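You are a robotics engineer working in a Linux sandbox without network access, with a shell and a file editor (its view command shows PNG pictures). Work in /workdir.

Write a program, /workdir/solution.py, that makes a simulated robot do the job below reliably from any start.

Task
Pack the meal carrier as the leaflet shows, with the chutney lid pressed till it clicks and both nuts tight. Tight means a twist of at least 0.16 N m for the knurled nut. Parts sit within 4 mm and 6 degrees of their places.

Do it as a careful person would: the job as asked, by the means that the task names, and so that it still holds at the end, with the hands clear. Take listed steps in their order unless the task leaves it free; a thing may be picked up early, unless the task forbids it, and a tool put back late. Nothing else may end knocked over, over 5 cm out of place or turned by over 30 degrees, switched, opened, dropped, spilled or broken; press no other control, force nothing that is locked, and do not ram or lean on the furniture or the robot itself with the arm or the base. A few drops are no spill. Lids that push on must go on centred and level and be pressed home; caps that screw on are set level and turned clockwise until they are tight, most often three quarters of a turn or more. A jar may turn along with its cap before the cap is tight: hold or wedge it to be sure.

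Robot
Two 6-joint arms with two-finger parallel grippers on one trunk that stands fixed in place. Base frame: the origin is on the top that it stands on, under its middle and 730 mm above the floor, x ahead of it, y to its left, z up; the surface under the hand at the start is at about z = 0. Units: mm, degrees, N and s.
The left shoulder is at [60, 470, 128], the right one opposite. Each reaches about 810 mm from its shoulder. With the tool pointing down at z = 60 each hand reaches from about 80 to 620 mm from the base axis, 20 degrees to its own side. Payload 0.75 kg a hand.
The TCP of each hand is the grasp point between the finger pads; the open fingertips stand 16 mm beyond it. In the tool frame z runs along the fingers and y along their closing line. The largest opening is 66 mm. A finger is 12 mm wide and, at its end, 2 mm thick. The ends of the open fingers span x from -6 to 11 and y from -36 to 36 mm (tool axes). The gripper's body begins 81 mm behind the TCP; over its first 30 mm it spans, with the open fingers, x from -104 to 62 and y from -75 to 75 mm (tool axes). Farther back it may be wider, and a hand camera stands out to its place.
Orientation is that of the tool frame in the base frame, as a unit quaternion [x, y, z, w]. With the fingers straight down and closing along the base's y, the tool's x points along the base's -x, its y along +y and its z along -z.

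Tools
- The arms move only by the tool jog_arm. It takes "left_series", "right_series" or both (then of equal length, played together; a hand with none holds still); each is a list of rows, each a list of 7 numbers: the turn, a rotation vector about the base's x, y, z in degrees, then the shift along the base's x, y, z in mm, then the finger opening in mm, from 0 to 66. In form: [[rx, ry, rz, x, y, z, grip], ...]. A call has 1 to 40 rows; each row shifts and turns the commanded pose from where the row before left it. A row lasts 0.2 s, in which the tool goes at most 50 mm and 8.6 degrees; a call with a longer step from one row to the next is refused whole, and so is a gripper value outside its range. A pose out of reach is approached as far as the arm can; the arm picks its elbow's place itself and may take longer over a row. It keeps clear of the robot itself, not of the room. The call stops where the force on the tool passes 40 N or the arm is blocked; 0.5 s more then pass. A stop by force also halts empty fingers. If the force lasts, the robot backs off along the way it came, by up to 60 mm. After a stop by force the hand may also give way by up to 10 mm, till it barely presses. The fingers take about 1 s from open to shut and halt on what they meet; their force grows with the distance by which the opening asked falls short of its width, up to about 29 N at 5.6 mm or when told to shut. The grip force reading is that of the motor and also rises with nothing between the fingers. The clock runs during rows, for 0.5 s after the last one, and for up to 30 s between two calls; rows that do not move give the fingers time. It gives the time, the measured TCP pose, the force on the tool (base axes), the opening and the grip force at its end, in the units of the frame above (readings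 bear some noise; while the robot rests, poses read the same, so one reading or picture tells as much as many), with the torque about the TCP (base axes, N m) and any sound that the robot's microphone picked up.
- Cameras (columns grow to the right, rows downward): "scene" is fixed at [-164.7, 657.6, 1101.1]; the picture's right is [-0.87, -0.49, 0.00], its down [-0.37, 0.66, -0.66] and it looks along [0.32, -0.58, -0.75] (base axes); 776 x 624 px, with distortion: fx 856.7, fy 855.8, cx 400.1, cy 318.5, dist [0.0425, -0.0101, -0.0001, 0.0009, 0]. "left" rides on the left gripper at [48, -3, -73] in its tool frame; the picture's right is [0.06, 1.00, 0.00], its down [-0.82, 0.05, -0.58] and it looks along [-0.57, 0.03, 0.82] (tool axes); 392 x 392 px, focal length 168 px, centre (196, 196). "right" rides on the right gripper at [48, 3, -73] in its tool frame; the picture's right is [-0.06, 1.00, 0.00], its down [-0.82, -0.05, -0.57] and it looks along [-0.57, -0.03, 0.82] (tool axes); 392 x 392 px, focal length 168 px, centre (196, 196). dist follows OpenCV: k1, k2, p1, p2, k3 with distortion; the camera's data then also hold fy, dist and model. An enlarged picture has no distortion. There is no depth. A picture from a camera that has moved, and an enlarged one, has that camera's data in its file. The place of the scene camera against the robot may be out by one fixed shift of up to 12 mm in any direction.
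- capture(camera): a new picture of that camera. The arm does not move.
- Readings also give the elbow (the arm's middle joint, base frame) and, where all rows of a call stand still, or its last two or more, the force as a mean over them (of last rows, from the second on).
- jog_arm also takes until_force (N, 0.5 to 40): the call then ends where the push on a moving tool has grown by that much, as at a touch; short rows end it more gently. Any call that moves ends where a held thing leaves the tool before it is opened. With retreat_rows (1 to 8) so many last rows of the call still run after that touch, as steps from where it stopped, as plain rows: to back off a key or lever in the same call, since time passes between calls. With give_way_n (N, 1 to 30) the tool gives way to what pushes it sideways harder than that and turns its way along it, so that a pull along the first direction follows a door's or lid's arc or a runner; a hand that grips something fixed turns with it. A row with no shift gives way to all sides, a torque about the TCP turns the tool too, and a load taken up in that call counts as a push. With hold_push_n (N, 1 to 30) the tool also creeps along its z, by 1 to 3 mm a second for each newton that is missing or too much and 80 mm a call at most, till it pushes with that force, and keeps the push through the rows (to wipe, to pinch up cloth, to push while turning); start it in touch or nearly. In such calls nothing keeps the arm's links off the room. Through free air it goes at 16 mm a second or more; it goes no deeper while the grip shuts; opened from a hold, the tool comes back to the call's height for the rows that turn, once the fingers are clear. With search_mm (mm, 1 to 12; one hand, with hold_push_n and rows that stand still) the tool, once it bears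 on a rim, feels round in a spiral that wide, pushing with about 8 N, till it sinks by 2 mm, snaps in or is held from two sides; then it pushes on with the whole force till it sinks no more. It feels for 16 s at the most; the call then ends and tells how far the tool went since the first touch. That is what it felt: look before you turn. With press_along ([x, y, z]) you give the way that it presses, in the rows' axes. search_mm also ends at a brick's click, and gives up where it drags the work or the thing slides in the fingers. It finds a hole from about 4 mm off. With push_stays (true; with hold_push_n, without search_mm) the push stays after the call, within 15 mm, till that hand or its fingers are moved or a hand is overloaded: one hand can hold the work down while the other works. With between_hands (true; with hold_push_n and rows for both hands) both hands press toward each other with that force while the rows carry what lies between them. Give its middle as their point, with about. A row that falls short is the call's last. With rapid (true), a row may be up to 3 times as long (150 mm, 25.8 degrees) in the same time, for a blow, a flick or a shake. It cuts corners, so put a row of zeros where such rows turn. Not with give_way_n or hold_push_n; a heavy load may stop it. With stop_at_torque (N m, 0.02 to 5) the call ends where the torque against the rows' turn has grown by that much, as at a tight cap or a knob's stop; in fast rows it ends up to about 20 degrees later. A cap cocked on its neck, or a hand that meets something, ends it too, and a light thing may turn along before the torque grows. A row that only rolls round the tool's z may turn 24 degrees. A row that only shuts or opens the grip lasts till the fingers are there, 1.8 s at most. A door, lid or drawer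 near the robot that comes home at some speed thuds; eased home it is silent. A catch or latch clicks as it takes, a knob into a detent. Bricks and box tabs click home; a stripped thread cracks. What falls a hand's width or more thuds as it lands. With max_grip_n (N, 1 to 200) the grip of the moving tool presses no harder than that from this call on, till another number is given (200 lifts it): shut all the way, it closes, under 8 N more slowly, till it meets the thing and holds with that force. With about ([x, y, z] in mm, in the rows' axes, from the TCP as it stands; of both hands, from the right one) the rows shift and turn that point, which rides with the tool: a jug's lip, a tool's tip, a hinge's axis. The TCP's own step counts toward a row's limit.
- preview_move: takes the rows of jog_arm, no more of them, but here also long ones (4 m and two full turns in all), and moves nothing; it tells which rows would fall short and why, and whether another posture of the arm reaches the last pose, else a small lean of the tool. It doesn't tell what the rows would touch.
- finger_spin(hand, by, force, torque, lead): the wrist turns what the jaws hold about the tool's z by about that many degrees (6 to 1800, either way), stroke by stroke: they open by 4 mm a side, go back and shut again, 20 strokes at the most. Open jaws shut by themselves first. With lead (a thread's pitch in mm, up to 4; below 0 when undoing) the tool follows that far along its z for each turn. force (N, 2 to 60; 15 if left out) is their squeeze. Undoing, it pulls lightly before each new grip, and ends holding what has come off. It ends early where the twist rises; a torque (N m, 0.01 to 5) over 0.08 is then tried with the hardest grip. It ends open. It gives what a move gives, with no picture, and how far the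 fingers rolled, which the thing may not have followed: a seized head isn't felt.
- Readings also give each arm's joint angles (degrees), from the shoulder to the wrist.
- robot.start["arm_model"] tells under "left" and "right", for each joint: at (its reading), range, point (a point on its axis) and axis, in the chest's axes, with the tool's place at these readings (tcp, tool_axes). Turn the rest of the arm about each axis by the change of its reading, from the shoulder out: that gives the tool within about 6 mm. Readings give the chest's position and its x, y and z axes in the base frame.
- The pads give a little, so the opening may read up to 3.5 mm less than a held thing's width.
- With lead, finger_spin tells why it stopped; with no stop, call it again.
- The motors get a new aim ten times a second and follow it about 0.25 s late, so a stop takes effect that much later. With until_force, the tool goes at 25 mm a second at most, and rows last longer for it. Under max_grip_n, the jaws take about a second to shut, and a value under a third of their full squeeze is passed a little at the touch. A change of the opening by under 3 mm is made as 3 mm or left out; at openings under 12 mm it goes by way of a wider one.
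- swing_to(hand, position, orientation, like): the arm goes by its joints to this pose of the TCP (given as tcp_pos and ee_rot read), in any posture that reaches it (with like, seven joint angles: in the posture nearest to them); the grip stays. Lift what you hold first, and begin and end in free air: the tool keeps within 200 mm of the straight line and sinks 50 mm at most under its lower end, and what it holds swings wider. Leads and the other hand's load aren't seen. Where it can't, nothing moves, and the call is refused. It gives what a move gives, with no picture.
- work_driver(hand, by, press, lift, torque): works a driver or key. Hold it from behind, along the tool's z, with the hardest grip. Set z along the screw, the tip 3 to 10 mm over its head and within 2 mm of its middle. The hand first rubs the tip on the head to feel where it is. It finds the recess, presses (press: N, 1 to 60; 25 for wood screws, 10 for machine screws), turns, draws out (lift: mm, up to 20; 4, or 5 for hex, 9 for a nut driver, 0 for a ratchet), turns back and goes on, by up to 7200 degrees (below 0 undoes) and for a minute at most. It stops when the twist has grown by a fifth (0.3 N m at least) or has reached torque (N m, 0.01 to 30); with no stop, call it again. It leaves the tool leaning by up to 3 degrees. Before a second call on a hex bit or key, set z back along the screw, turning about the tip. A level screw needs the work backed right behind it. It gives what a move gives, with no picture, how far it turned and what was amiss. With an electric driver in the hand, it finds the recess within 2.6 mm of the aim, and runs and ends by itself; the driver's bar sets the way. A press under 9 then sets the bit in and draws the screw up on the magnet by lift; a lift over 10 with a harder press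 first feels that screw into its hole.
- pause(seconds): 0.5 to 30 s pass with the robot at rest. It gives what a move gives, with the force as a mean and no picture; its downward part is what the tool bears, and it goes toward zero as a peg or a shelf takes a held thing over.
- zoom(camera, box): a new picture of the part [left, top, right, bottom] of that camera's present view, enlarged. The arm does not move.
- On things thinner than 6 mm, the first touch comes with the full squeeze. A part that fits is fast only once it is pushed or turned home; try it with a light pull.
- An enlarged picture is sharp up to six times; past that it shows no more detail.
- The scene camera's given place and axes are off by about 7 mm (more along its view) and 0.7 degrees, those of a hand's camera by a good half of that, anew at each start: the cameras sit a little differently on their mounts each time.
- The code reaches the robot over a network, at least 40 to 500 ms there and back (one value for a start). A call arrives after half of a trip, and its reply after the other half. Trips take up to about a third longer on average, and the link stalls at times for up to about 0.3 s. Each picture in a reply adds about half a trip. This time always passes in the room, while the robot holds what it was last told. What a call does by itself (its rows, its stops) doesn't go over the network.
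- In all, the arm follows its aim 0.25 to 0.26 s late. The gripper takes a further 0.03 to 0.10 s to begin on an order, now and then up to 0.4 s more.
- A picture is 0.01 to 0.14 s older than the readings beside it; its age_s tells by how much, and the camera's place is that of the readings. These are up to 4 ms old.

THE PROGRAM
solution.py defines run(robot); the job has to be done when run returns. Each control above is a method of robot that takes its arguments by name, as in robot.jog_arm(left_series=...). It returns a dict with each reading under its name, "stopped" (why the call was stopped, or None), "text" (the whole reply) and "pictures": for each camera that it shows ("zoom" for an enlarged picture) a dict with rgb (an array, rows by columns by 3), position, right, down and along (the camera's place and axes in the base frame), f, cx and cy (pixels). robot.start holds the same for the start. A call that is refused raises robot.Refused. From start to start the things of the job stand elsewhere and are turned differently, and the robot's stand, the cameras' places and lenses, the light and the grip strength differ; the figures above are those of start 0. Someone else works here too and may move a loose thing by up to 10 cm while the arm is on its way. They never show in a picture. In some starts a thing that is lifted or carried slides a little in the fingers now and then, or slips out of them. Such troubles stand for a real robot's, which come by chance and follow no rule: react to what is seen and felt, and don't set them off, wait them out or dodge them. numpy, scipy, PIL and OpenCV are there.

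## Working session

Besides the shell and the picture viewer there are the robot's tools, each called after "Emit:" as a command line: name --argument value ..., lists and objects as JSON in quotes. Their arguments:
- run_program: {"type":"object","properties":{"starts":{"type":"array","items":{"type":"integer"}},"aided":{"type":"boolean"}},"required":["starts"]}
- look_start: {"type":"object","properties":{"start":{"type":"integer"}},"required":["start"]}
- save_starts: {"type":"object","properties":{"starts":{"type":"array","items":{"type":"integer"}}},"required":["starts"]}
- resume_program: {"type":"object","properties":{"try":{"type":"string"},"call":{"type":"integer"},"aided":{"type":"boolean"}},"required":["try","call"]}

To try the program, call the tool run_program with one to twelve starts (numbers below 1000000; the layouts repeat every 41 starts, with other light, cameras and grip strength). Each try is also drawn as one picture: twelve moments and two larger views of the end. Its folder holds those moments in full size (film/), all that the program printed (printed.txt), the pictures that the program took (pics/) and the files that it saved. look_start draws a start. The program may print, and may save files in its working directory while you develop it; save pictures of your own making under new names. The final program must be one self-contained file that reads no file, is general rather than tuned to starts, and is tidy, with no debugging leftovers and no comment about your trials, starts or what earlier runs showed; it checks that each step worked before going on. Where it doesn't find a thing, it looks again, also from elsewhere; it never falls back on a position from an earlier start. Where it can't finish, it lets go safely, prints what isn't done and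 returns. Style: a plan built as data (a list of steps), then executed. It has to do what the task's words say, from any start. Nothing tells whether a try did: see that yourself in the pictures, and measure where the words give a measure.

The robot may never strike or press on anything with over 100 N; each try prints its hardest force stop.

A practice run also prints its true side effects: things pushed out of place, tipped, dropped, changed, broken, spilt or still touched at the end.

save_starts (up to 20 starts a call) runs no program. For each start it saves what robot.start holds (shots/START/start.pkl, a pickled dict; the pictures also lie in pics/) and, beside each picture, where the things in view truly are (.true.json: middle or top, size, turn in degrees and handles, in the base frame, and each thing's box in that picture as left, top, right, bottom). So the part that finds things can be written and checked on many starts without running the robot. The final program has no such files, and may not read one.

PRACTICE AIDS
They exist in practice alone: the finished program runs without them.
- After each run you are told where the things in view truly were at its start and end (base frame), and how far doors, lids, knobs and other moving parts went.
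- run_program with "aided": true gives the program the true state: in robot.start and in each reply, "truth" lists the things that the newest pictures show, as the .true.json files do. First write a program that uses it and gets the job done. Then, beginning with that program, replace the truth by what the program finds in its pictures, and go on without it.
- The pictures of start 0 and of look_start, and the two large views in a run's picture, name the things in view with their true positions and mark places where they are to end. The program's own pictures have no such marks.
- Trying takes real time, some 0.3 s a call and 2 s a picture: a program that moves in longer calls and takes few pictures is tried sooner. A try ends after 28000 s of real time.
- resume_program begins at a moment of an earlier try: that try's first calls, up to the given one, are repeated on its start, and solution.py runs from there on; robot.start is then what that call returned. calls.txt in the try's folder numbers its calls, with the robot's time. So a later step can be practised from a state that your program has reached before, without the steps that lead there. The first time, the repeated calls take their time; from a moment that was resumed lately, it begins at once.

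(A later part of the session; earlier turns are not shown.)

```bash
cd /workdir && cat dev/hooks.py && cat /tmp/drops.py && wc -l src/*.py
```

```text
# ======== development hooks (not part of the final program)
import pickle, time, traceback, base64
import ctypes,resource
cv2.setNumThreads(1);_T0=time.time()
    for _n in ('scipy_openblas_set_num_threads','scipy_openblas_set_num_threads64_'):
        try: getattr(ctypes.CDLL(_l),_n)(1)
        except Exception: pass
np.set_printoptions(precision=1,suppress=True,linewidth=220)
_LOG=open('log.txt','w');_REC=[];_SPY=[None]
KIND={'meal carrier frame':'frame','rice meal tin':'rice tin','lentil meal tin':'lentil tin','date meal tin':'date tin','meal carrier lid':'carrier lid','carrying handle':'handle','chutney pot':'chutney pot','chutney lid':'chutney lid','knurled nut':'nut','carrier spoon':'spoon'}
def log(*a): print(*a,file=_LOG,flush=True)
def d6(d): return 'rot %s mm %s'%(np.degrees(d[:3]).round(1),d[3:].round(1))
def p6(T): return '%s tilt %s yaw %.1f'%(T[:3,3].round(1),np.degrees(T[:2,2]).round(1),yaw_of(T))
class Spy:
    def __init__(s,r,n=0): s._r=r;s.start=r.start;s.Refused=r.Refused;s.n=n;s.pics=0;s.truth=r.start.get('truth')
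    def __getattr__(s,name):
        f=getattr(s._r,name)
        def call(**k):
            try: r=f(**k)
            except s.Refused as e: log(' REFUSED',name,e);raise
            s.n+=1
            if r.get('truth') is not None and r.get('pictures'): s.truth=r['truth']
            extra=[l for l in r['text'].split('\n') if l and not l.startswith(('left_','right_','chest','clock','left joints allow','right joints allow'))]
            if name in('zoom','capture'):
                s.pics+=1;log(' #%d %s'%(s.n,name),*k.values(),[l for l in extra if 'heard' in l] or '')
            else:
                h='left' if 'left_series' in k or k.get('hand')=='left' else 'right'
                o={a:b for a,b in k.items() if 'series' not in a}
                if h+'_tcp_pos' in r: log(' #%d t=%.0f %s %s'%(s.n,r['clock'],name[:3],h[0]),len(k.get(h+'_series',[])),o or '',r[h+'_tcp_pos'],'F',r[h+'_force'],'w',r[h+'_gripper_width'],r[h+'_grasp_force'],'STOP '+r['stopped'] if r['stopped'] else '',extra or '',r[h+'_ft_torque'] if o else '')
            return r
        return call
def _wrap(cls,name):
    def deco(fn):
        old=getattr(cls,name);setattr(cls,name,lambda self,*a,**k: fn(old,self,*a,**k))
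    return deco
@_wrap(Arm,'look')
def _(old,self,*a,**k):
    v=old(self,*a,**k);v.n=self.robot.n;v.side=self.side;v.truth=self.robot.truth;v.tool=self.pose;v.width=self.width;v.first=v.pose
    v.rec=dict(n=v.n,side=v.side,png=cv2.imencode('.png',v.rgb)[1],f=v.focal,cx=v.centre[0],cy=v.centre[1],pose=v.pose,first=v.pose,angles=v.angles,truth=v.truth,tool=v.tool,width=v.width,clear=np.packbits(v.clear),fit=[])
    _REC.append(v.rec)
    if len(_REC)>5: pickle.dump(_REC.pop(0),_VF);_VF.flush()
    return v
_VF=open('views.pkl','wb')
_FITS=[]
@_wrap(Fit,'refine')
def _(old,self,*a,**k):
    old(self,*a,**k);return self
@_wrap(Fit,'place')
def _(old,self,*a,**k):
    old(self,*a,**k)
    for v in self.views:
        if hasattr(v,'rec'): v.rec.update(fit=[(p.name,p.kind,p.pose,0,0) for p in self.screens if isinstance(p,Part)],pose=v.pose)
_fitted=fitted
def fitted(*a,**k):
    f=_fitted(*a,**k);_FITS[:]=[_q(f)];return f
def _q(f): return ' '.join('%s:%s=%.2f/%d'%(k[0].side[0],k[1].name.replace(' ','')[:9],q,f.count[k]) for k,q in f.support.items())
@_wrap(Packer,'locate')
def _(old,self,arm,part,*a):
    b=part.pose;r=old(self,arm,part,*a);log('locate',part.name if part.kind not in FALLS else part.kind,r,_FITS[-1],d6(difference(part.pose,b)),'at',p6(part.pose));return r
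_measure=measure
def measure(a,b,stack,part,*r):
    f=_measure(a,b,stack,part,*r);log('watch',part.name,p6(part.pose),'|',_q(f))
    T={t.kind:t for t in true_parts(b.truth)}
    if 'frame' in T:
        for t in true_parts(b.truth):
            if t.kind==part.kind and norm((inv(T['frame'].pose)@t.pose)[:2,3]-part.pose[:2,3])<60: log('      truth',(inv(T['frame'].pose)@t.pose)[:3,3].round(1),'tilt',t.tilt,'yaw',wrap(yaw_of(t.pose)-yaw_of(T['frame'].pose)))
    return f
@_wrap(Packer,'watch')
def _(old,self,arm,part,*a,**k):
    c={s:x.carrier for s,x in self.arms.items()};h=arm.hold;f=old(self,arm,part,*a,**k)
    log('     ',*['%s %s'%(s[0],d6(difference(x.carrier@shift(z=100),c[s]@shift(z=100)))) for s,x in self.arms.items()],'slip '+d6(difference(arm.pose@arm.hold,arm.pose@h)) if arm.held else '')
    return f
@_wrap(Packer,'recover')
def _(old,self,*a,**k):
    log('RECOVER')
    try: return old(self,*a,**k)
    except Exception as e: log('TROUBLE in recover',repr(e));raise
_detect=detect
def detect(views,part,others,sign):
    t=time.process_time();r=_detect(views,part,others,sign)
    c=[x for v in views for x in true_parts(v.truth) if x.kind==part.kind]
    b=min(c,key=lambda x:norm(x.pose[:3,3]-part.pose[:3,3])) if r and c else None
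    log('detect',part.kind,len(views),r,'%.1fs'%(time.process_time()-t),p6(part.pose) if r else '','err %s %.0f'%((part.pose-b.pose)[:2,3].round(),wrap(yaw_of(part.pose)-yaw_of(b.pose),180)) if b else '');return r
_evidence=evidence
def evidence(views,guess,place,others):
    q=_evidence(views,guess,place,others);log('evidence',guess.kind,'%.0f'%q,p6(guess.pose) if q else '',[(t['centre'],t['tilt'],t['yaw']) for t in views[0].truth or [] if KIND.get(t['name'])==guess.upright_kind]);return q
@_wrap(Packer,'choose_grip')
def _(old,self,arm,part,seats,grips):
    try: g=old(self,arm,part,seats,grips)
    except Cramped: log('CRAMPED',part.kind);raise
    log('grip',part.kind,p6(part.pose@g),'crowding %.2f effort %.2f'%(crowding(part.pose@g,HANDLING[part.kind].gap,self.obstacles(arm,part)),arm.effort(part.pose@g)));return g
@_wrap(Arm,'torque')
def _(old,self):
    t=old(self);log('torque %.3f'%t,'yaw %.1f'%yaw_of(self.pose),'w',self.width);return t
@_wrap(Arm,'reach')
def _(old,self,goal,pace,within,spot=(0,0,0)):
    n=self.robot.n;old(self,goal,pace,within,spot);log('reach',self.robot.n-n,'calls within',round(within,2),'miss',self.miss(goal,spot).round(1),'lean %.1f'%np.degrees(norm(difference(goal,self.pose)[:2])))
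def dump():
    for e in _REC: pickle.dump(e,_VF)
    _VF.close()
def true_parts(truth):
    out=[]
    for t in truth or []:
        if t['name'] not in KIND: continue
        T=upright([*t['centre'][:2],t['foot_top_z'][0]],t['yaw'])
        if 'frame' in t['name']: T=T@shift(y=13.6)
        out.append(Part(KIND[t['name']],T));out[-1].tilt=t.get('tilt')
    return out
_STATES={}
def _save(pk,i):
    P=lambda d:{n:dict(p.__dict__,shapes=None) for n,p in d.items()}
    st=dict(i=i,n=pk.robot.n,arms={s:{k:v for k,v in a.__dict__.items() if k not in('robot','reply','held')} for s,a in pk.arms.items()},loose={s:P(d) for s,d in pk.loose.items()},packed=P(pk.packed),held={s:a.held and a.held.name for s,a in pk.arms.items()},
        rest={k:v for k,v in pk.__dict__.items() if k not in('robot','arms','loose','packed','held')})
    _STATES[i]=st;pickle.dump(_STATES,open('states.pkl','wb'))
def _restore(st,robot):
    def P(d):
        out={}
        for n,e in d.items(): out[n]=Part(n);out[n].__dict__.update({k:v for k,v in e.items() if k!='shapes'});out[n].become(out[n].kind)
        return out
    pk=Packer.__new__(Packer);pk.robot=robot;pk.arms={};pk.__dict__.update(st['rest'])
    for s,d in st['arms'].items(): a=pk.arms[s]=Arm.__new__(Arm);a.command=Rotation.from_matrix(DOWN[:3,:3]);a.__dict__.update(d);a.robot=robot
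    pk.loose={s:P(d) for s,d in st['loose'].items()};pk.packed=P(st['packed'])
    for s,a in pk.arms.items(): a.held=pk.loose[s].get(st['held'][s]);a.reply=robot.start
    return pk
_PLAN=list(PLAN)
for _name in {s.action.replace(' ','_') for s in PLAN}:
    @_wrap(Packer,_name)
    def _(old,self,arm,step,*a,**k):
        i=_PLAN.index(step)
        if i not in _STATES: _save(self,i)
        log('=== STEP',i,step.action,step.part,'from call',self.robot.n,'cpu %.0f wall %.0f rss %d'%(time.process_time(),time.time()-_T0,resource.getrusage(0).ru_maxrss/1024))
        try: return old(self,arm,step,*a,**k)
        except Exception as e: log('TROUBLE',repr(e));raise
_run=run
def run(robot):
    global Packer
    st=pickle.loads(base64.b64decode(RESUME)) if 'RESUME' in globals() else None
    spy=_SPY[0]=Spy(robot,st['n'] if st else 0);t=time.process_time()
    if st:
        pk=_restore(st,spy);Packer.__new__=lambda cls,*a:pk;Packer.__init__=lambda *a:None;PLAN[:]=_PLAN[st['i']:]
    if 'UNTIL' in globals(): PLAN[:]=[s for s in PLAN if _PLAN.index(s)<=UNTIL]
    try: _run(spy)
    except Exception: log(traceback.format_exc());print(traceback.format_exc()[-500:])
    finally: dump();print('calls',spy.n,'pics',spy.pics,'cpu %.0f'%(time.process_time()-t))
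START_KEYS={0: [0.9751, 0.6932, 0.5487, 0.001, 1.9171, 0.9702, 0.3445, -0.0932, 1.4279, -0.0017, 1.8218, 0.3419], 1: [0.0035, -0.0665, 1.731, -0.0012, 1.4905, 0.0014, 0.8552, -0.056, 1.3238, 0.0007, 1.8876, 0.8524], 2: [1.1172, 0.717, 0.5061, 0.0002, 1.937, 1.1113, 0.8582, -0.0356, 1.3886, -0.0002, 1.8034, 0.8538], 3: [1.1125, 0.674, 0.5842, 0.0007, 1.901, 1.1058, 0.6356, -0.1723, 1.4469, -0.0023, 1.8792, 0.6332], 4: [-0.003, -0.066, 1.731, 0.0007, 1.4905, -0.003, 0.6238, -0.2346, 1.4263, -0.0007, 1.9619, 0.6212], 5: [1.106, 0.6201, 0.6796, 0.0002, 1.8586, 1.1008, 0.244, -0.0003, 1.4687, -0.0024, 1.6881, 0.241], 6: [0.9748, 0.6812, 0.5719, 0.0007, 1.9078, 0.969, 0.4082, -0.2051, 1.7387, 0.0026, 1.6212, 0.4047], 7: [1.1046, 0.6098, 0.6987, 0.0003, 1.8518, 1.0983, 0.4136, -0.0009, 1.4884, 0.0007, 1.6692, 0.4114], 8: [1.1154, 0.7152, 0.5079, -0.0003, 1.9357, 1.11, 0.6554, -0.0887, 1.4652, -0.0009, 1.7794, 0.6528], 9: [0.9503, 0.5131, 0.8639, 0.0002, 1.7827, 0.9432, 0.8711, 0.1072, 1.217, 0.0028, 1.831, 0.8655], 10: [1.0926, 0.6397, 0.4695, 0.0009, 2.0499, 1.0859, 0.6475, -0.1386, 1.5506, -0.0002, 1.7431, 0.6435], 11: [0.9753, 0.6943, 0.5468, 0.0002, 1.9185, 0.9704, 0.6257, -0.2478, 1.5542, -0.0002, 1.8485, 0.6236], 12: [-0.4149, 0.0318, 1.6048, -0.0017, 1.5326, -0.4124, 0.8561, -0.0389, 1.3207, 0.0003, 1.874, 0.8536], 13: [0.9755, 0.6828, 0.5669, 0.0003, 1.9096, 0.9695, 0.3796, -0.0688, 1.4629, -0.0021, 1.7619, 0.3752], 14: [0.9556, 0.5501, 0.7999, 0.0012, 1.8062, 0.9488, 0.8629, 0.0515, 1.2561, 0.0019, 1.8457, 0.8591], 15: [1.1214, 0.7898, 0.3578, 0.0021, 2.0029, 1.1158, 0.6363, -0.1567, 1.4012, -0.0005, 1.9111, 0.633], 16: [1.0983, 0.6814, 0.4215, 0.0, 2.0563, 1.0919, 0.6517, -0.0658, 1.2893, -0.0007, 1.931, 0.6531], 17: [-0.003, -0.0431, 1.4025, 0.0014, 1.7973, -0.0024,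 0.4664, -0.0927, 1.4382, 0.001, 1.8078, 0.4646], 18: [0.9858, 0.82, 0.3084, 0.0007, 2.0305, 0.9791, 0.6456, -0.1061, 1.361, -0.0012, 1.9, 0.6428], 19: [1.1048, 0.606, 0.7049, 0.0002, 1.8485, 1.098, 0.6288, -0.2175, 1.4938, -0.0003, 1.8785, 0.6271]}
DROPS={1:{'chutney lid':('over',),'spoon':('drop',(1,0,0),2,80,-60,-25)},2:{'first nut':('over',),'spoon':('drop',(0,1,0),2,110,-120,-45)},4:{'chutney lid':('place',-45,80),'spoon':('drop',(1,0,0),-10,50,-30,40)},5:{'second nut':('place',10,-88),'spoon':('drop',(0,1,0),-3,60,-90,90)},7:{'first nut':('drop',(1,0,0),3,150,-10,30),'spoon':('drop',(1,0,0),0.1,110,-150,-50)},8:{'handle':('drop',(1,0,0),3,175,-120,150),'spoon':('drop',(1,0,0),0.1,45,-10,0)},9:{'chutney lid':('drop',(1,0,0),4,150,0,-30),'second nut':('drop',(0,1,0),4,150,-20,50)},10:{'rice tin':('drop',(1,0,0),3,110,-30,-20),'date tin':('drop',(0,1,0),3,170,-130,-30),'chutney pot':('drop',(0,1,0),2,170,-20,-30)},12:{'lentil tin':('drop',(1,0,0),3,170,0,60),'carrier lid':('drop',(0,1,0),3,175,-50,170)}}

# ======== fault injection (development only)
_fetch=Packer.fetch;_TODO={}
def _inject(self,arm,part,seats):
    if 'set' not in _TODO:
        _TODO['set']=1;key=min(START_KEYS,key=lambda k:norm(np.array(START_KEYS[k])-np.r_[self.arms['left'].zero,self.arms['right'].zero]))
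        _TODO.update(DROPS.get(key,{}));log('start',key,_TODO)
    spec=_TODO.pop(part.name,None)
    if spec is None: return _fetch(self,arm,part,seats)
    log('INJECT',part.name,spec)
    if spec[0]=='drop':
        _,axis,deg,rise,dx,dy=spec;_fetch(self,arm,part,seats)
        arm.go(shift(z=35)@arm.pose,pace=10);up=shift(z=rise-35)@arm.pose
        arm.go(up,twist(np.r_[np.radians(deg)*np.array(axis),dx,dy,0],up[:3,3])@up,pace=15)
        arm.grip(66);arm.grip(66)
    elif spec[0]=='place':
        if not self.pick(arm,part,[part.pose],[pinch((0,0,9.5),0,40)]): raise Trouble('inject pick failed')
        xy=arm.carrier[:2,3]+spec[1:];P=lambda z:pinch((*xy,z),np.degrees(np.arctan2(-spec[2],-spec[1])),40)
        arm.go(shift(z=45)@arm.pose,backed(P(20),70),P(20),pace=15);arm.reach(P(11),5,2);arm.grip(50);arm.back_off(70)
    else:
        r=14 if part.kind=='nut' else 18
        if not self.pick(arm,part,[part.pose],[pinch((0,0,9.5),0,-33)]): raise Trouble('inject pick failed')
        yaw=yaw_of(arm.pose)+180;xy=(part.pose[:2,3]+self.bench[arm.side][:2])/2;z0=part.pose[2,3]
        P=lambda z,lean:pinch((*xy,z0+z),yaw,lean)
        arm.go(shift(z=45)@arm.pose,P(60,0),P(50,50),pace=15);arm.reach(P(r+2,50),5,2);arm.grip(60)
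        if spec[0]=='over':
            arm.go(P(r+1,8),P(r,-38),pace=12);arm.reach(P(r,-38),5,1.5);arm.grip(0,15);log('inject width',arm.width)
            arm.go(P(45,-38),P(45,45),pace=15);arm.reach(P(13,45),5,2);arm.grip(60)
        arm.back_off(60)
    arm.grip(0);raise Trouble('injected')
Packer.fetch=_inject
   12 src/00_head.py
  139 src/10_geometry.py
  109 src/20_parts.py
  315 src/30_vision.py
  135 src/35_detect.py
  266 src/40_arm.py
   94 src/50_plan.py
  503 src/60_job.py
 1573 total
```

```bash
cd /workdir && cat src/60_job.py
```

```text
# ---------------------------------------------------------------- the job

def outline(parts):
    return np.vstack([part.outline() for part in parts])


def raised(T, height):
    """The pose lifted to at least this height."""
    return shift(z=max(0, height - T[2, 3])) @ T


def gripper_points(gap):
    """Points on the lower faces of the gripper, in the tool's frame."""
    fingers = [(x, side * (gap / 2 + y), z) for side in (1, -1)
               for z, front, back, thick in ((16, -2, 9, 2), (0, -7, 12, 8), (-15, -13, 15, 14), (-30, -18, 18, 20))
               for x in (front, back) for y in (0, thick)]
    rail = [(x, y, -62) for x in (-20, 20) for y in range(-75, 76, 15)]
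    camera = [(x, y, -59) for x in (34, 62) for y in (-15, 15)]
    return np.array(fingers + rail + camera + [(x, y, -81) for x in range(-104, 63, 15) for y in (-35, 0, 35)])


def crowding(tool, gap, obstacles):
    """From 0, where the gripper has room round it and on its way down, to 1, where it would touch an obstacle."""
    gaps = apply(tool, gripper_points(gap))[:, None] - obstacles
    gaps[..., 2] = np.maximum(gaps[..., 2], 0)
    return max(0, 1 - norm(gaps, axis=2).min(initial=15) / 15)


def levelled(carrier):
    """The carrier's pose without its apparent tilt, true at the height of its lid."""
    return upright(apply(carrier, 130 * Z) - 130 * Z, yaw_of(carrier))


def guides(part):
    """The points of a part that have to meet their places: its two holes, or else its foot."""
    return np.array([(*rod, EAR * ("tin" in part.kind)) for rod in RODS] if part.kind in THREADED else [(0, 0, 0)])


def offset(part, seat):
    """How far the part's guides lie to the side of their places."""
    return norm((apply(part.pose, guides(part)) - apply(seat, guides(part)))[:, :2], axis=1).max()


def seated(part, step):
    """Whether the part, in the carrier's frame, sits in its place."""
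    return norm(part.pose[:3, 3] - step.seat) < 3.8 and tilt_of(part.pose) < 5.5


class Packer:
    def __init__(self, robot):
        self.robot = robot
        self.arms = {side: Arm(robot, side) for side in ("left", "right")}
        self.loose = {"left": {}, "right": {}}  # parts by name, in the base frame as each arm sees it
        self.packed = {}  # parts by name, in the carrier's frame
        self.bench = {}  # a spot on each tray that is free once its two largest parts are packed
        self.stand = None  # the spoon's stand on the left tray

    def other(self, arm):
        return self.arms["left" if arm.side == "right" else "right"]

    # -- seeing

    def neighbours(self, arm, part):
        """The other parts, in the base frame as this arm sees it."""
        return [each for each in self.loose[arm.side].values() if each is not part] + \
               [each.at(arm.carrier @ each.pose) for name, each in self.packed.items() if name != part.name]

    def locate(self, arm, part):
        """Corrects a loose part's pose from a close look; tells whether it is there."""
        before, group = part.pose, with_stand(part)
        view = arm.look(part.outline())
        freedoms = [Freedom(group, part.pose[:3, 3], (0.3, 0.3, 4), (4, 4, 1.5))]
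        if part.kind == "spoon":
            freedoms.append(Freedom([part], apply(part.pose, 15 * Z), (1, 1, 0)))
        if fitted([view], group, freedoms, self.neighbours(arm, part)).quality() < SEEN - 0.1 * (part.kind in FALLS):
            part.pose = before
            return False
        if tilt_of(part.pose) < 1 and part.kind != "spoon":
            part.pose = upright(part.pose[:3, 3], yaw_of(part.pose))
        return True

    def inspect(self, arm, part, place, kinds):
        """Looks closely, from two sides, whether the part is near this place and which way up it lies."""
        views, others = [], self.neighbours(arm, part)
        for aside in (0, 100):
            spot = shift(y=aside * arm.sign) @ raised(place, CLEAR)
            self.travel(arm, arm.eased(hand(spot[:3, 3], arm.bearings(spot)[0])))
            views.append(arm.look(around(place, 50, 50)))
        guesses = [Part(part.name, kind=kind) for kind in kinds]
        scores = [evidence(views, guess, place, others) for guess in guesses]
        if max(scores) > 30:
            best = guesses[np.argmax(scores)]
            part.become(best.kind)
            part.pose = best.pose
        return max(scores) > 30

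    def seek(self, arm, part):
        """Looks for a part that is not where it was, upright or fallen, from there and from elsewhere."""
        arm.opening, views, others = OPEN, [], self.neighbours(arm, part)
        kinds = [part.upright_kind] + [kind for kind, fall in FALLS.items() if fall.kind == part.upright_kind]
        for post in [arm.eased(raised(arm.pose, CLEAR)), *SURVEY[arm.side]]:
            self.travel(arm, post)
            views.append(arm.look())
            for guess in [Part(part.name, kind=kind) for kind in kinds]:
                if detect(views[-2:], guess, others, arm.sign) and self.inspect(arm, part, guess.pose, kinds):
                    return
        raise Trouble(f"the {part.name} was not found")

    def seek_carrier(self, arm):
        """Looks for the carrier round its last place, with an arm that is at its post."""
        stack, old = merged(self.packed.values()), levelled(arm.carrier)
        if search([arm.look()], stack, around(old, 120), [], yaw_of(old) + np.arange(-36, 37, 12)):
            for each in self.arms.values():
                each.carrier = stack.pose @ inv(old) @ each.carrier
            self.travel(arm, self.post(arm))

    def watch(self, arm, part):
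        """Measures with both hands' cameras where the carrier stands; gives the part as it lies in its frame."""
        stack, both = [each for name, each in self.packed.items() if name != part.name], (self.other(arm), arm)
        seen = part.at(inv(arm.carrier) @ (arm.pose @ arm.hold if arm.held else part.pose))
        views = [each.look(apply(each.carrier, outline([*stack, seen])), 12) for each in both]
        for each, view in zip(both, views):
            view.pose = inv(levelled(each.carrier)) @ view.pose
        tool, pads = views[1].pose @ inv(arm.mount), None
        Fingers(arm.width, tool).mask(views[0])
        if arm.held:
            seen.pose, pads = tool @ arm.hold, apply(tool, 12 * Z)
        hidden = arm.held and part.kind == "spoon" and seen.pose[2, 3] < IN_SIGHT - 25
        fit = measure(*views, stack, seen, pads, 0.6 if hidden else 2)
        if fit.quality(view=views[0]) < 0.4:
            self.seek_carrier(both[0])
            raise Trouble("the carrier is not where it was")
        for each, view in zip(both, views):
            each.carrier = each.pose @ each.mount @ inv(view.pose)
        if fit.quality(seen) < 0.4:
            raise Lost(f"the {part.name} is not where it was expected")
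        part.pose = arm.carrier @ seen.pose
        if arm.held:
            arm.hold = inv(arm.pose) @ part.pose
        return seen

    # -- moving about

    def post(self, arm):
        """Where an idle hand watches the carrier from."""
        x, y = (225, -40) if arm.carrier is None else arm.carrier[:2, 3]
        return arm.eased(hand((x, y + 160 * arm.sign, 270), -90 * arm.sign, 40))

    def travel(self, arm, goal):
        """Takes the empty hand to goal, over the top of everything."""
        if norm(difference(goal, arm.pose)[3:5]) < 25:
            return arm.go(goal)
        arm.go(*[arm.eased(raised(end, CLEAR)) for end in (arm.pose, goal) if end[2, 3] < CLEAR - 10], goal)

    def withdraw(self, arm, rise=25):
        """Draws the hand off the carrier and takes it to its post."""
        if arm.pose[2, 3] < CLEAR:
            arm.back_off(rise)
        arm.opening = OPEN
        self.travel(arm, self.post(arm))

    def obstacles(self, arm, part):
        """Points on all that the gripper has to keep clear of when it takes the part."""
        return outline(self.neighbours(arm, part) + [self.stand] * (part.kind != "spoon" and arm.side == "left"))

    def choose_grip(self, arm, part, seats, grips):
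        """The grip with the most room, for the joints and round the gripper, both here and at one of the seats."""
        way, obstacles, options = HANDLING[part.kind], self.obstacles(arm, part), []
        for grip in grips:
            at_seat = min(arm.effort(seat @ grip) for seat in seats)
            for turned in [part.pose @ turn(Z, degrees) for degrees in way.turns]:
                crowded = crowding(turned @ grip, way.gap, obstacles)
                if crowded < TOUCHING:
                    effort = max(arm.effort(turned @ grip), arm.effort(backed(turned @ grip, 60)))
                    options.append((effort + crowded + at_seat, turned, grip))
        if not options:
            raise Cramped(f"there is no room to take the {part.name}")
        _, part.pose, grip = min(options, key=lambda option: option[0])
        return grip

    # -- handling

    def holds(self, arm, part):
        return abs(arm.width - HANDLING[part.kind].width) < (1.6 if "tin" in part.kind else 2.5)

    def approach(self, arm, part, grip):
        """Brings the open fingers round the part, looking on the way; tells whether it stayed in its place."""
        arm.opening = OPEN
        self.travel(arm, arm.eased(raised(backed(part.pose @ grip, 60), 200 if part.kind == "frame" else 150)))
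        if not self.locate(arm, part):
            return False
        arm.opening = HANDLING[part.kind].gap
        for rise, leeway in ((35, 8), (0, 4)):
            goal = backed(part.pose @ grip, rise)
            arm.reach(goal, 20 if rise else 10, 2 if rise else 1.2)
            if not self.locate(arm, part) or norm(difference(backed(part.pose @ grip, rise), goal)[3:]) > leeway:
                arm.back_off(45 - rise)
                return False
        arm.reach(part.pose @ grip, 10, 1.2)
        return True

    def pick(self, arm, part, seats, grips=None):
        """Grips the part so that it can go to one of the seats (base frame); tells whether it is held."""
        way = HANDLING[part.kind]
        if self.approach(arm, part, self.choose_grip(arm, part, seats, grips or way.grips)):
            arm.source, arm.hold = arm.pose, inv(arm.pose) @ part.pose
            arm.grip(0, way.force)
            if self.holds(arm, part):
                arm.held = part
                return True
            arm.grip(way.gap)
            arm.back_off(45)
        return False

    def to_bench(self, arm, part, roll, grips=None):
        """Takes a part to the bench, rolling a fallen one back so that it settles when the fingers open."""
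        tipped, obstacles = turn(X, -roll), self.obstacles(arm, part)
        if norm(obstacles[:, :2] - self.bench[arm.side][:2], axis=1).min() < 50:
            raise Trouble(f"there is no room to set the {part.name} down")
        tipped = shift(z=-part.at(tipped).outline()[:, 2].min()) @ tipped
        ends = [upright(self.bench[arm.side], yaw) @ tipped for yaw in ROUND]
        if part.kind == "lying spoon":
            ends = [end for end in ends if arm.strain(backed(end @ SLANTED, 60)) < 0.95]
        if arm.held or self.pick(arm, part, ends, grips):
            goals = [end @ inv(arm.hold) for end in ends]
            goal = min(goals, key=lambda each: arm.effort(each) + crowding(each, OPEN, obstacles))
            arm.go(raised(arm.pose, 130), raised(goal, 130), shift(z=15) @ goal, pace=15)
            arm.reach(shift(z=1) @ goal, 5, 3)
            self.release(arm)
            arm.grip(min(arm.opening + 25, OPEN))
            arm.back_off(50)

    def fetch(self, arm, part, seats):
        """Picks the part up for one of the seats; one that has fallen or is hard to get at goes by the bench."""
        for _ in range(6):
            fall = FALLS.get(part.kind)
            try:
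                if not fall:
                    if arm.held or self.pick(arm, part, seats):
                        return
                elif arm.held or fall.kind != "spoon" or norm(part.pose[:3, 3] - self.bench[arm.side]) > 25:
                    self.to_bench(arm, part, fall.roll)
                elif self.pick(arm, part, [seat @ inv(fall.pose) for seat in seats], [SLANTED]):
                    arm.hold = arm.hold @ fall.pose
                    return part.become(fall.kind)
            except Cramped:
                self.to_bench(arm, part, 0, leaning(HANDLING[part.kind].grips))
            self.seek(arm, part)
        raise Trouble(f"the {part.name} could not be picked up")

    def release(self, arm):
        """Opens the fingers just clear of the held part."""
        part, arm.held = arm.held, None
        arm.grip(HANDLING[part.kind].width + 9)

    def centre(self, arm, seat, height, within):
        """Brings the held part to this height, with its holes, or its foot, over their places."""
        arm.reach(arm.placing(seat, height), 8, within, apply(arm.hold, guides(arm.held).mean(0)))

    def line_up(self, arm, step, part):
        """Fetches the part and brings it just over its entry; gives the seat that it is to go to."""
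        seats, over = [upright(step.seat, degrees) for degrees in step.turns], max(step.carry, IN_SIGHT)
        self.fetch(arm, part, [arm.carrier @ raised(seat, over) for seat in seats])
        seat = min(seats, key=lambda seat: arm.effort(arm.placing(seat, over)))
        height = arm.placing(seat, step.carry)[2, 3]
        arm.go(raised(arm.pose, min(arm.pose[2, 3] + 35, height)), pace=10)
        arm.go(raised(arm.pose, height), arm.placing(seat, over), pace=25)
        self.watch(arm, part)
        arm.go(arm.placing(seat, step.entry + 14), pace=15)
        for attempt in range(6):
            self.centre(arm, seat, step.entry + 5.5, 0.6 * step.play)
            if offset(self.watch(arm, part), seat) < step.play * (1 + attempt / 8):
                return seat
        raise Trouble(f"the {part.name} could not be lined up")

    def lower(self, arm, seat, height, pace):
        """Slides the held part down to this height; where it catches, eases it back, centres it and tries again."""
        for _ in range(4):
            arm.sink(arm.placing(seat, height), pace)
            seen = self.watch(arm, arm.held).pose
            if seen[2, 3] < height + 5 and tilt_of(seen) < 4.5:
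                return self.centre(arm, seat, seen[2, 3], 1.2)
            self.centre(arm, seat, seen[2, 3] + 6 + SPAN * np.radians(tilt_of(seen)), 0.6)
        raise Trouble(f"the {arm.held.name} caught on something")

    def accept(self, arm, step, part):
        """Takes the open hand away and looks whether the part sits in its place; if so, counts it as packed."""
        self.withdraw(arm)
        seen = self.watch(arm, part)
        if seated(seen, step):
            self.packed[step.part] = seen
            self.loose[arm.side].pop(step.part, None)
        return seated(seen, step)

    def wind(self, arm, yaw, strokes, pace, torque):
        """Turns a nut in strokes of 120 degrees from this yaw, with a light grip; tells whether it came up snug."""
        for _ in range(strokes):
            arm.opening = 0
            snug = arm.roll_to(yaw - 120, pace, max_grip_n=12, stop_at_torque=torque)
            arm.opening = 36
            arm.roll_to(yaw, max_grip_n=200)
            if snug:
                return True
        return False

    def tighten(self, arm):
        """Turns a snug nut on in small steps with the hardest grip; gives the highest twist that was reached."""
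        arm.grip(0)
        width, highest = arm.width, 0.0
        for _ in range(14):
            arm.roll(3)
            torque = arm.torque()
            highest = max(highest, torque)
            if torque > TIGHT or torque < highest - 0.06 or arm.width < width - 0.8:
                break
        arm.grip(36)
        return highest

    # -- the actions of the plan

    def survey(self, arm, step):
        """Finds the parts on the arm's side, and calibrates the arm on them."""
        def calibrate():
            found = [*parts.values()]
            freedoms = [Freedom([view], view.eye, 3, 6) for view in views] + [sliding([part], 5, 3) for part in found]
            Fit(views, found, freedoms).refine()
            arm.calibrate(views, found)

        views, parts = [], self.loose[arm.side]
        for post in SURVEY[arm.side]:
            arm.go(post)
            views.append(arm.look())
            if parts:
                fitted(views[-1:], [*parts.values()], [Freedom(views[-1:], arm.pose[:3, 3], 2.5, 5)])
            for part in [Part(name) for name in ON_TRAYS[arm.side] if name not in parts]:
                if part.kind in LANDMARKS and detect(views[-1:], part, [*parts.values()], arm.sign):
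                    parts[part.name] = part
            if parts:
                calibrate()
        for name in ON_TRAYS[arm.side]:
            part = parts.get(name, Part(name))
            if not detect(views, part, self.neighbours(arm, part), arm.sign):
                self.seek(arm, part)
            parts[name] = part
        calibrate()
        self.bench[arm.side] = np.mean([parts[name].pose[:3, 3] for name in ON_TRAYS[arm.side][:2]], axis=0)
        if "spoon" in parts:
            self.stand = Part("spoon stand", parts["spoon"].pose)

    def set_out(self, arm, step):
        """Stands the frame between the trays, where both hands reach all of it."""
        frame = self.loose[arm.side][step.part]
        self.travel(self.other(arm), self.post(self.other(arm)))
        low = 105 + max(part.pose[1, 3] for part in self.loose["right"].values() if part is not frame)
        high = min(part.pose[1, 3] for part in self.loose["left"].values()) - 138
        place = upright((225, np.clip(-40, low, high) if low < high else (low + high) / 2, 0), 180)
        self.fetch(arm, frame, [place])
        ends = [upright((*end[:2, 3], step.carry), yaw_of(end)) for end in (arm.pose @ arm.hold, place)]
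        arm.go(*[blend(*ends, share) @ inv(arm.hold) for share in (0, 0.5, 1)], pace=20)
        arm.reach(shift(z=8) @ place @ inv(arm.hold), 10, 3)
        arm.go(shift(z=-3) @ place @ inv(arm.hold), pace=5)
        frame.pose = upright((*(arm.pose @ arm.hold)[:2, 3], 0), yaw_of(arm.pose @ arm.hold))
        self.release(arm)
        self.withdraw(arm, 70)
        for each in self.arms.values():
            seen = frame.at(frame.pose)
            freedom = Freedom([seen], frame.pose[:3, 3], (0, 0, 2), (7, 7, 2))
            if fitted([each.look(seen.outline(), 30)], [seen], [freedom]).quality() < 0.45:
                raise Trouble("the frame does not stand where it was put")
            each.carrier = seen.pose
        self.packed[step.part] = frame.at(np.eye(4))
        del self.loose[arm.side][step.part]

    def put_on(self, arm, step):
        """Threads a part onto the rods, or sets it into its ring, pot or tube."""
        part = self.loose[arm.side][step.part]
        seat = self.line_up(arm, step, part)
        floor = step.seat[2] + max(step.aim, 0)
        inside = max(step.entry - 12, floor + 4)
        self.lower(arm, seat, inside, 5)
        for height in np.linspace(inside, floor + 4, int((inside - floor + 32) / 40) + 1)[1:]:
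            self.lower(arm, seat, height, 8)
        arm.sink(arm.placing(seat, step.seat[2] + step.aim), 4)
        seen = self.watch(arm, part)
        if seen.pose[2, 3] > floor + 4:
            raise Trouble(f"the {part.name} did not go down to its place")
        self.release(arm)
        part.pose = shift(z=step.seat[2] - seen.pose[2, 3]) @ part.pose
        if not self.accept(arm, step, part):
            raise Trouble(f"the {part.name} does not sit in its place")

    def press(self, arm, step):
        """Presses the lid home with the shut fingertips, harder each time till it has clicked."""
        lid = Part(step.part, arm.carrier @ self.packed[step.part].pose)

        def goal(rise):
            return hand(lid.pose[:3, 3] + (CAP_TOP + 16 + rise) * Z, yaw_of(arm.carrier)) @ shift(x=-3.5)

        arm.opening = 0
        self.travel(arm, goal(20))
        if not seated(self.watch(arm, lid), step):
            raise Trouble(f"the {step.part} does not sit on its pot")
        arm.reach(goal(3), 8, 1, (0, 0, 16))
        for force in (15, 22, 30):
            arm.jog([np.zeros(6)] * 10, hold_push_n=force)
            clicked = any("snap" in each.heard for each in self.arms.values())
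            if clicked:
                break
        if not (self.accept(arm, step, lid) and (clicked or self.packed[step.part].pose[2, 3] < step.seat[2] + 0.8)):
            raise Trouble(f"the {step.part} did not click home")

    def screw_down(self, arm, step):
        """Runs a nut down its thread, slowly at the end, and tightens it against the measured twist."""
        nut = Part(step.part, arm.carrier @ self.packed[step.part].pose)

        def goal(yaw, rise=0):
            return hand(nut.pose[:3, 3] + (19.5 + rise) * Z, yaw)

        yaw = min((yaw_of(arm.carrier) + 60 + half for half in HALF),
                  key=lambda start: max(arm.effort(goal(start)), arm.effort(goal(start - 120))))
        arm.renew_command()
        arm.opening = 40
        self.travel(arm, goal(yaw, 25))
        self.watch(arm, nut)
        arm.reach(goal(yaw, 14), 8, 1.5)
        snug, needed = False, TIGHT
        for _ in range(16):
            gap = self.watch(arm, nut).pose[2, 3] - step.seat[2]
            snug = snug and gap < 1.8
            arm.reach(goal(yaw) @ shift(x=-2.5 * snug), 5, 0.8, (0, 0, 10))
            if snug:
                torque, needed = self.tighten(arm), max(needed - 0.015, 0.2)
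                if torque > needed and self.accept(arm, step, nut):
                    return
                snug = torque > 0.12
            elif gap > 1.6:
                snug = self.wind(arm, yaw, int(min((gap - 1.2) / 0.39, 6)), 23, 0.15)
            else:
                snug = self.wind(arm, yaw, 4, 6, 0.08)
        raise Trouble(f"the {step.part} did not get tight")

    # -- carrying out the plan

    def clear_hand(self, arm):
        """Opens fingers that hold nothing loose and lifts them off whatever they are at."""
        if arm.held:
            arm.held.pose = arm.pose @ arm.hold
            self.release(arm)
        elif arm.opening == 0:
            arm.grip(min(arm.width + 9, OPEN))
        if arm.pose[2, 3] < CLEAR:
            arm.back_off(40)

    def recover(self, arm, step):
        """After a mishap, clears the hand and finds a part that it has lost; tells whether the step is done even so."""
        if arm.held and self.holds(arm, arm.held):
            return False
        self.clear_hand(arm)
        part = self.loose[arm.side].get(step.part)
        if part is None:
            return False
        last = inv(arm.carrier) @ part.pose if self.packed else None
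        if self.packed and norm(last[:2, 3] - step.seat[:2]) < 25:
            for guess in (upright(step.seat, yaw_of(last)), last):
                part.pose = arm.carrier @ guess
                with suppress(Lost):
                    return self.accept(arm, step, part)
        self.seek(arm, part)
        return False

    def perform(self, step):
        """Does one step of the plan, trying again after a mishap; tells whether it is done."""
        arm, action = self.arms[step.side], getattr(self, step.action.replace(" ", "_"))
        for attempt in range(ATTEMPTS):
            try:
                if not (attempt and self.recover(arm, step)):
                    action(arm, step)
                return True
            except (Trouble, self.robot.Refused) as error:
                print(f"{step.action} {step.part}: {error}")
            if arm.knocks > 2:
                break
        return False

    def let_go(self, step):
        """Puts back what the hand still holds, and takes the hand clear."""
        arm = self.arms[step.side]
        with suppress(Trouble, self.robot.Refused):
            if arm.held and self.holds(arm, arm.held):
                height = arm.source[2, 3] + step.carry
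                arm.go(raised(arm.pose, height), raised(arm.source, height), arm.source, pace=15)
        with suppress(Trouble, self.robot.Refused):
            self.clear_hand(arm)


def run(robot):
    packer = Packer(robot)
    for index, step in enumerate(PLAN):
        if not packer.perform(step):
            packer.let_go(step)
            print("Not done:", "; ".join(f"{each.action} {each.part}" for each in PLAN[index:]))
            return
    print("The meal carrier is packed.")
```

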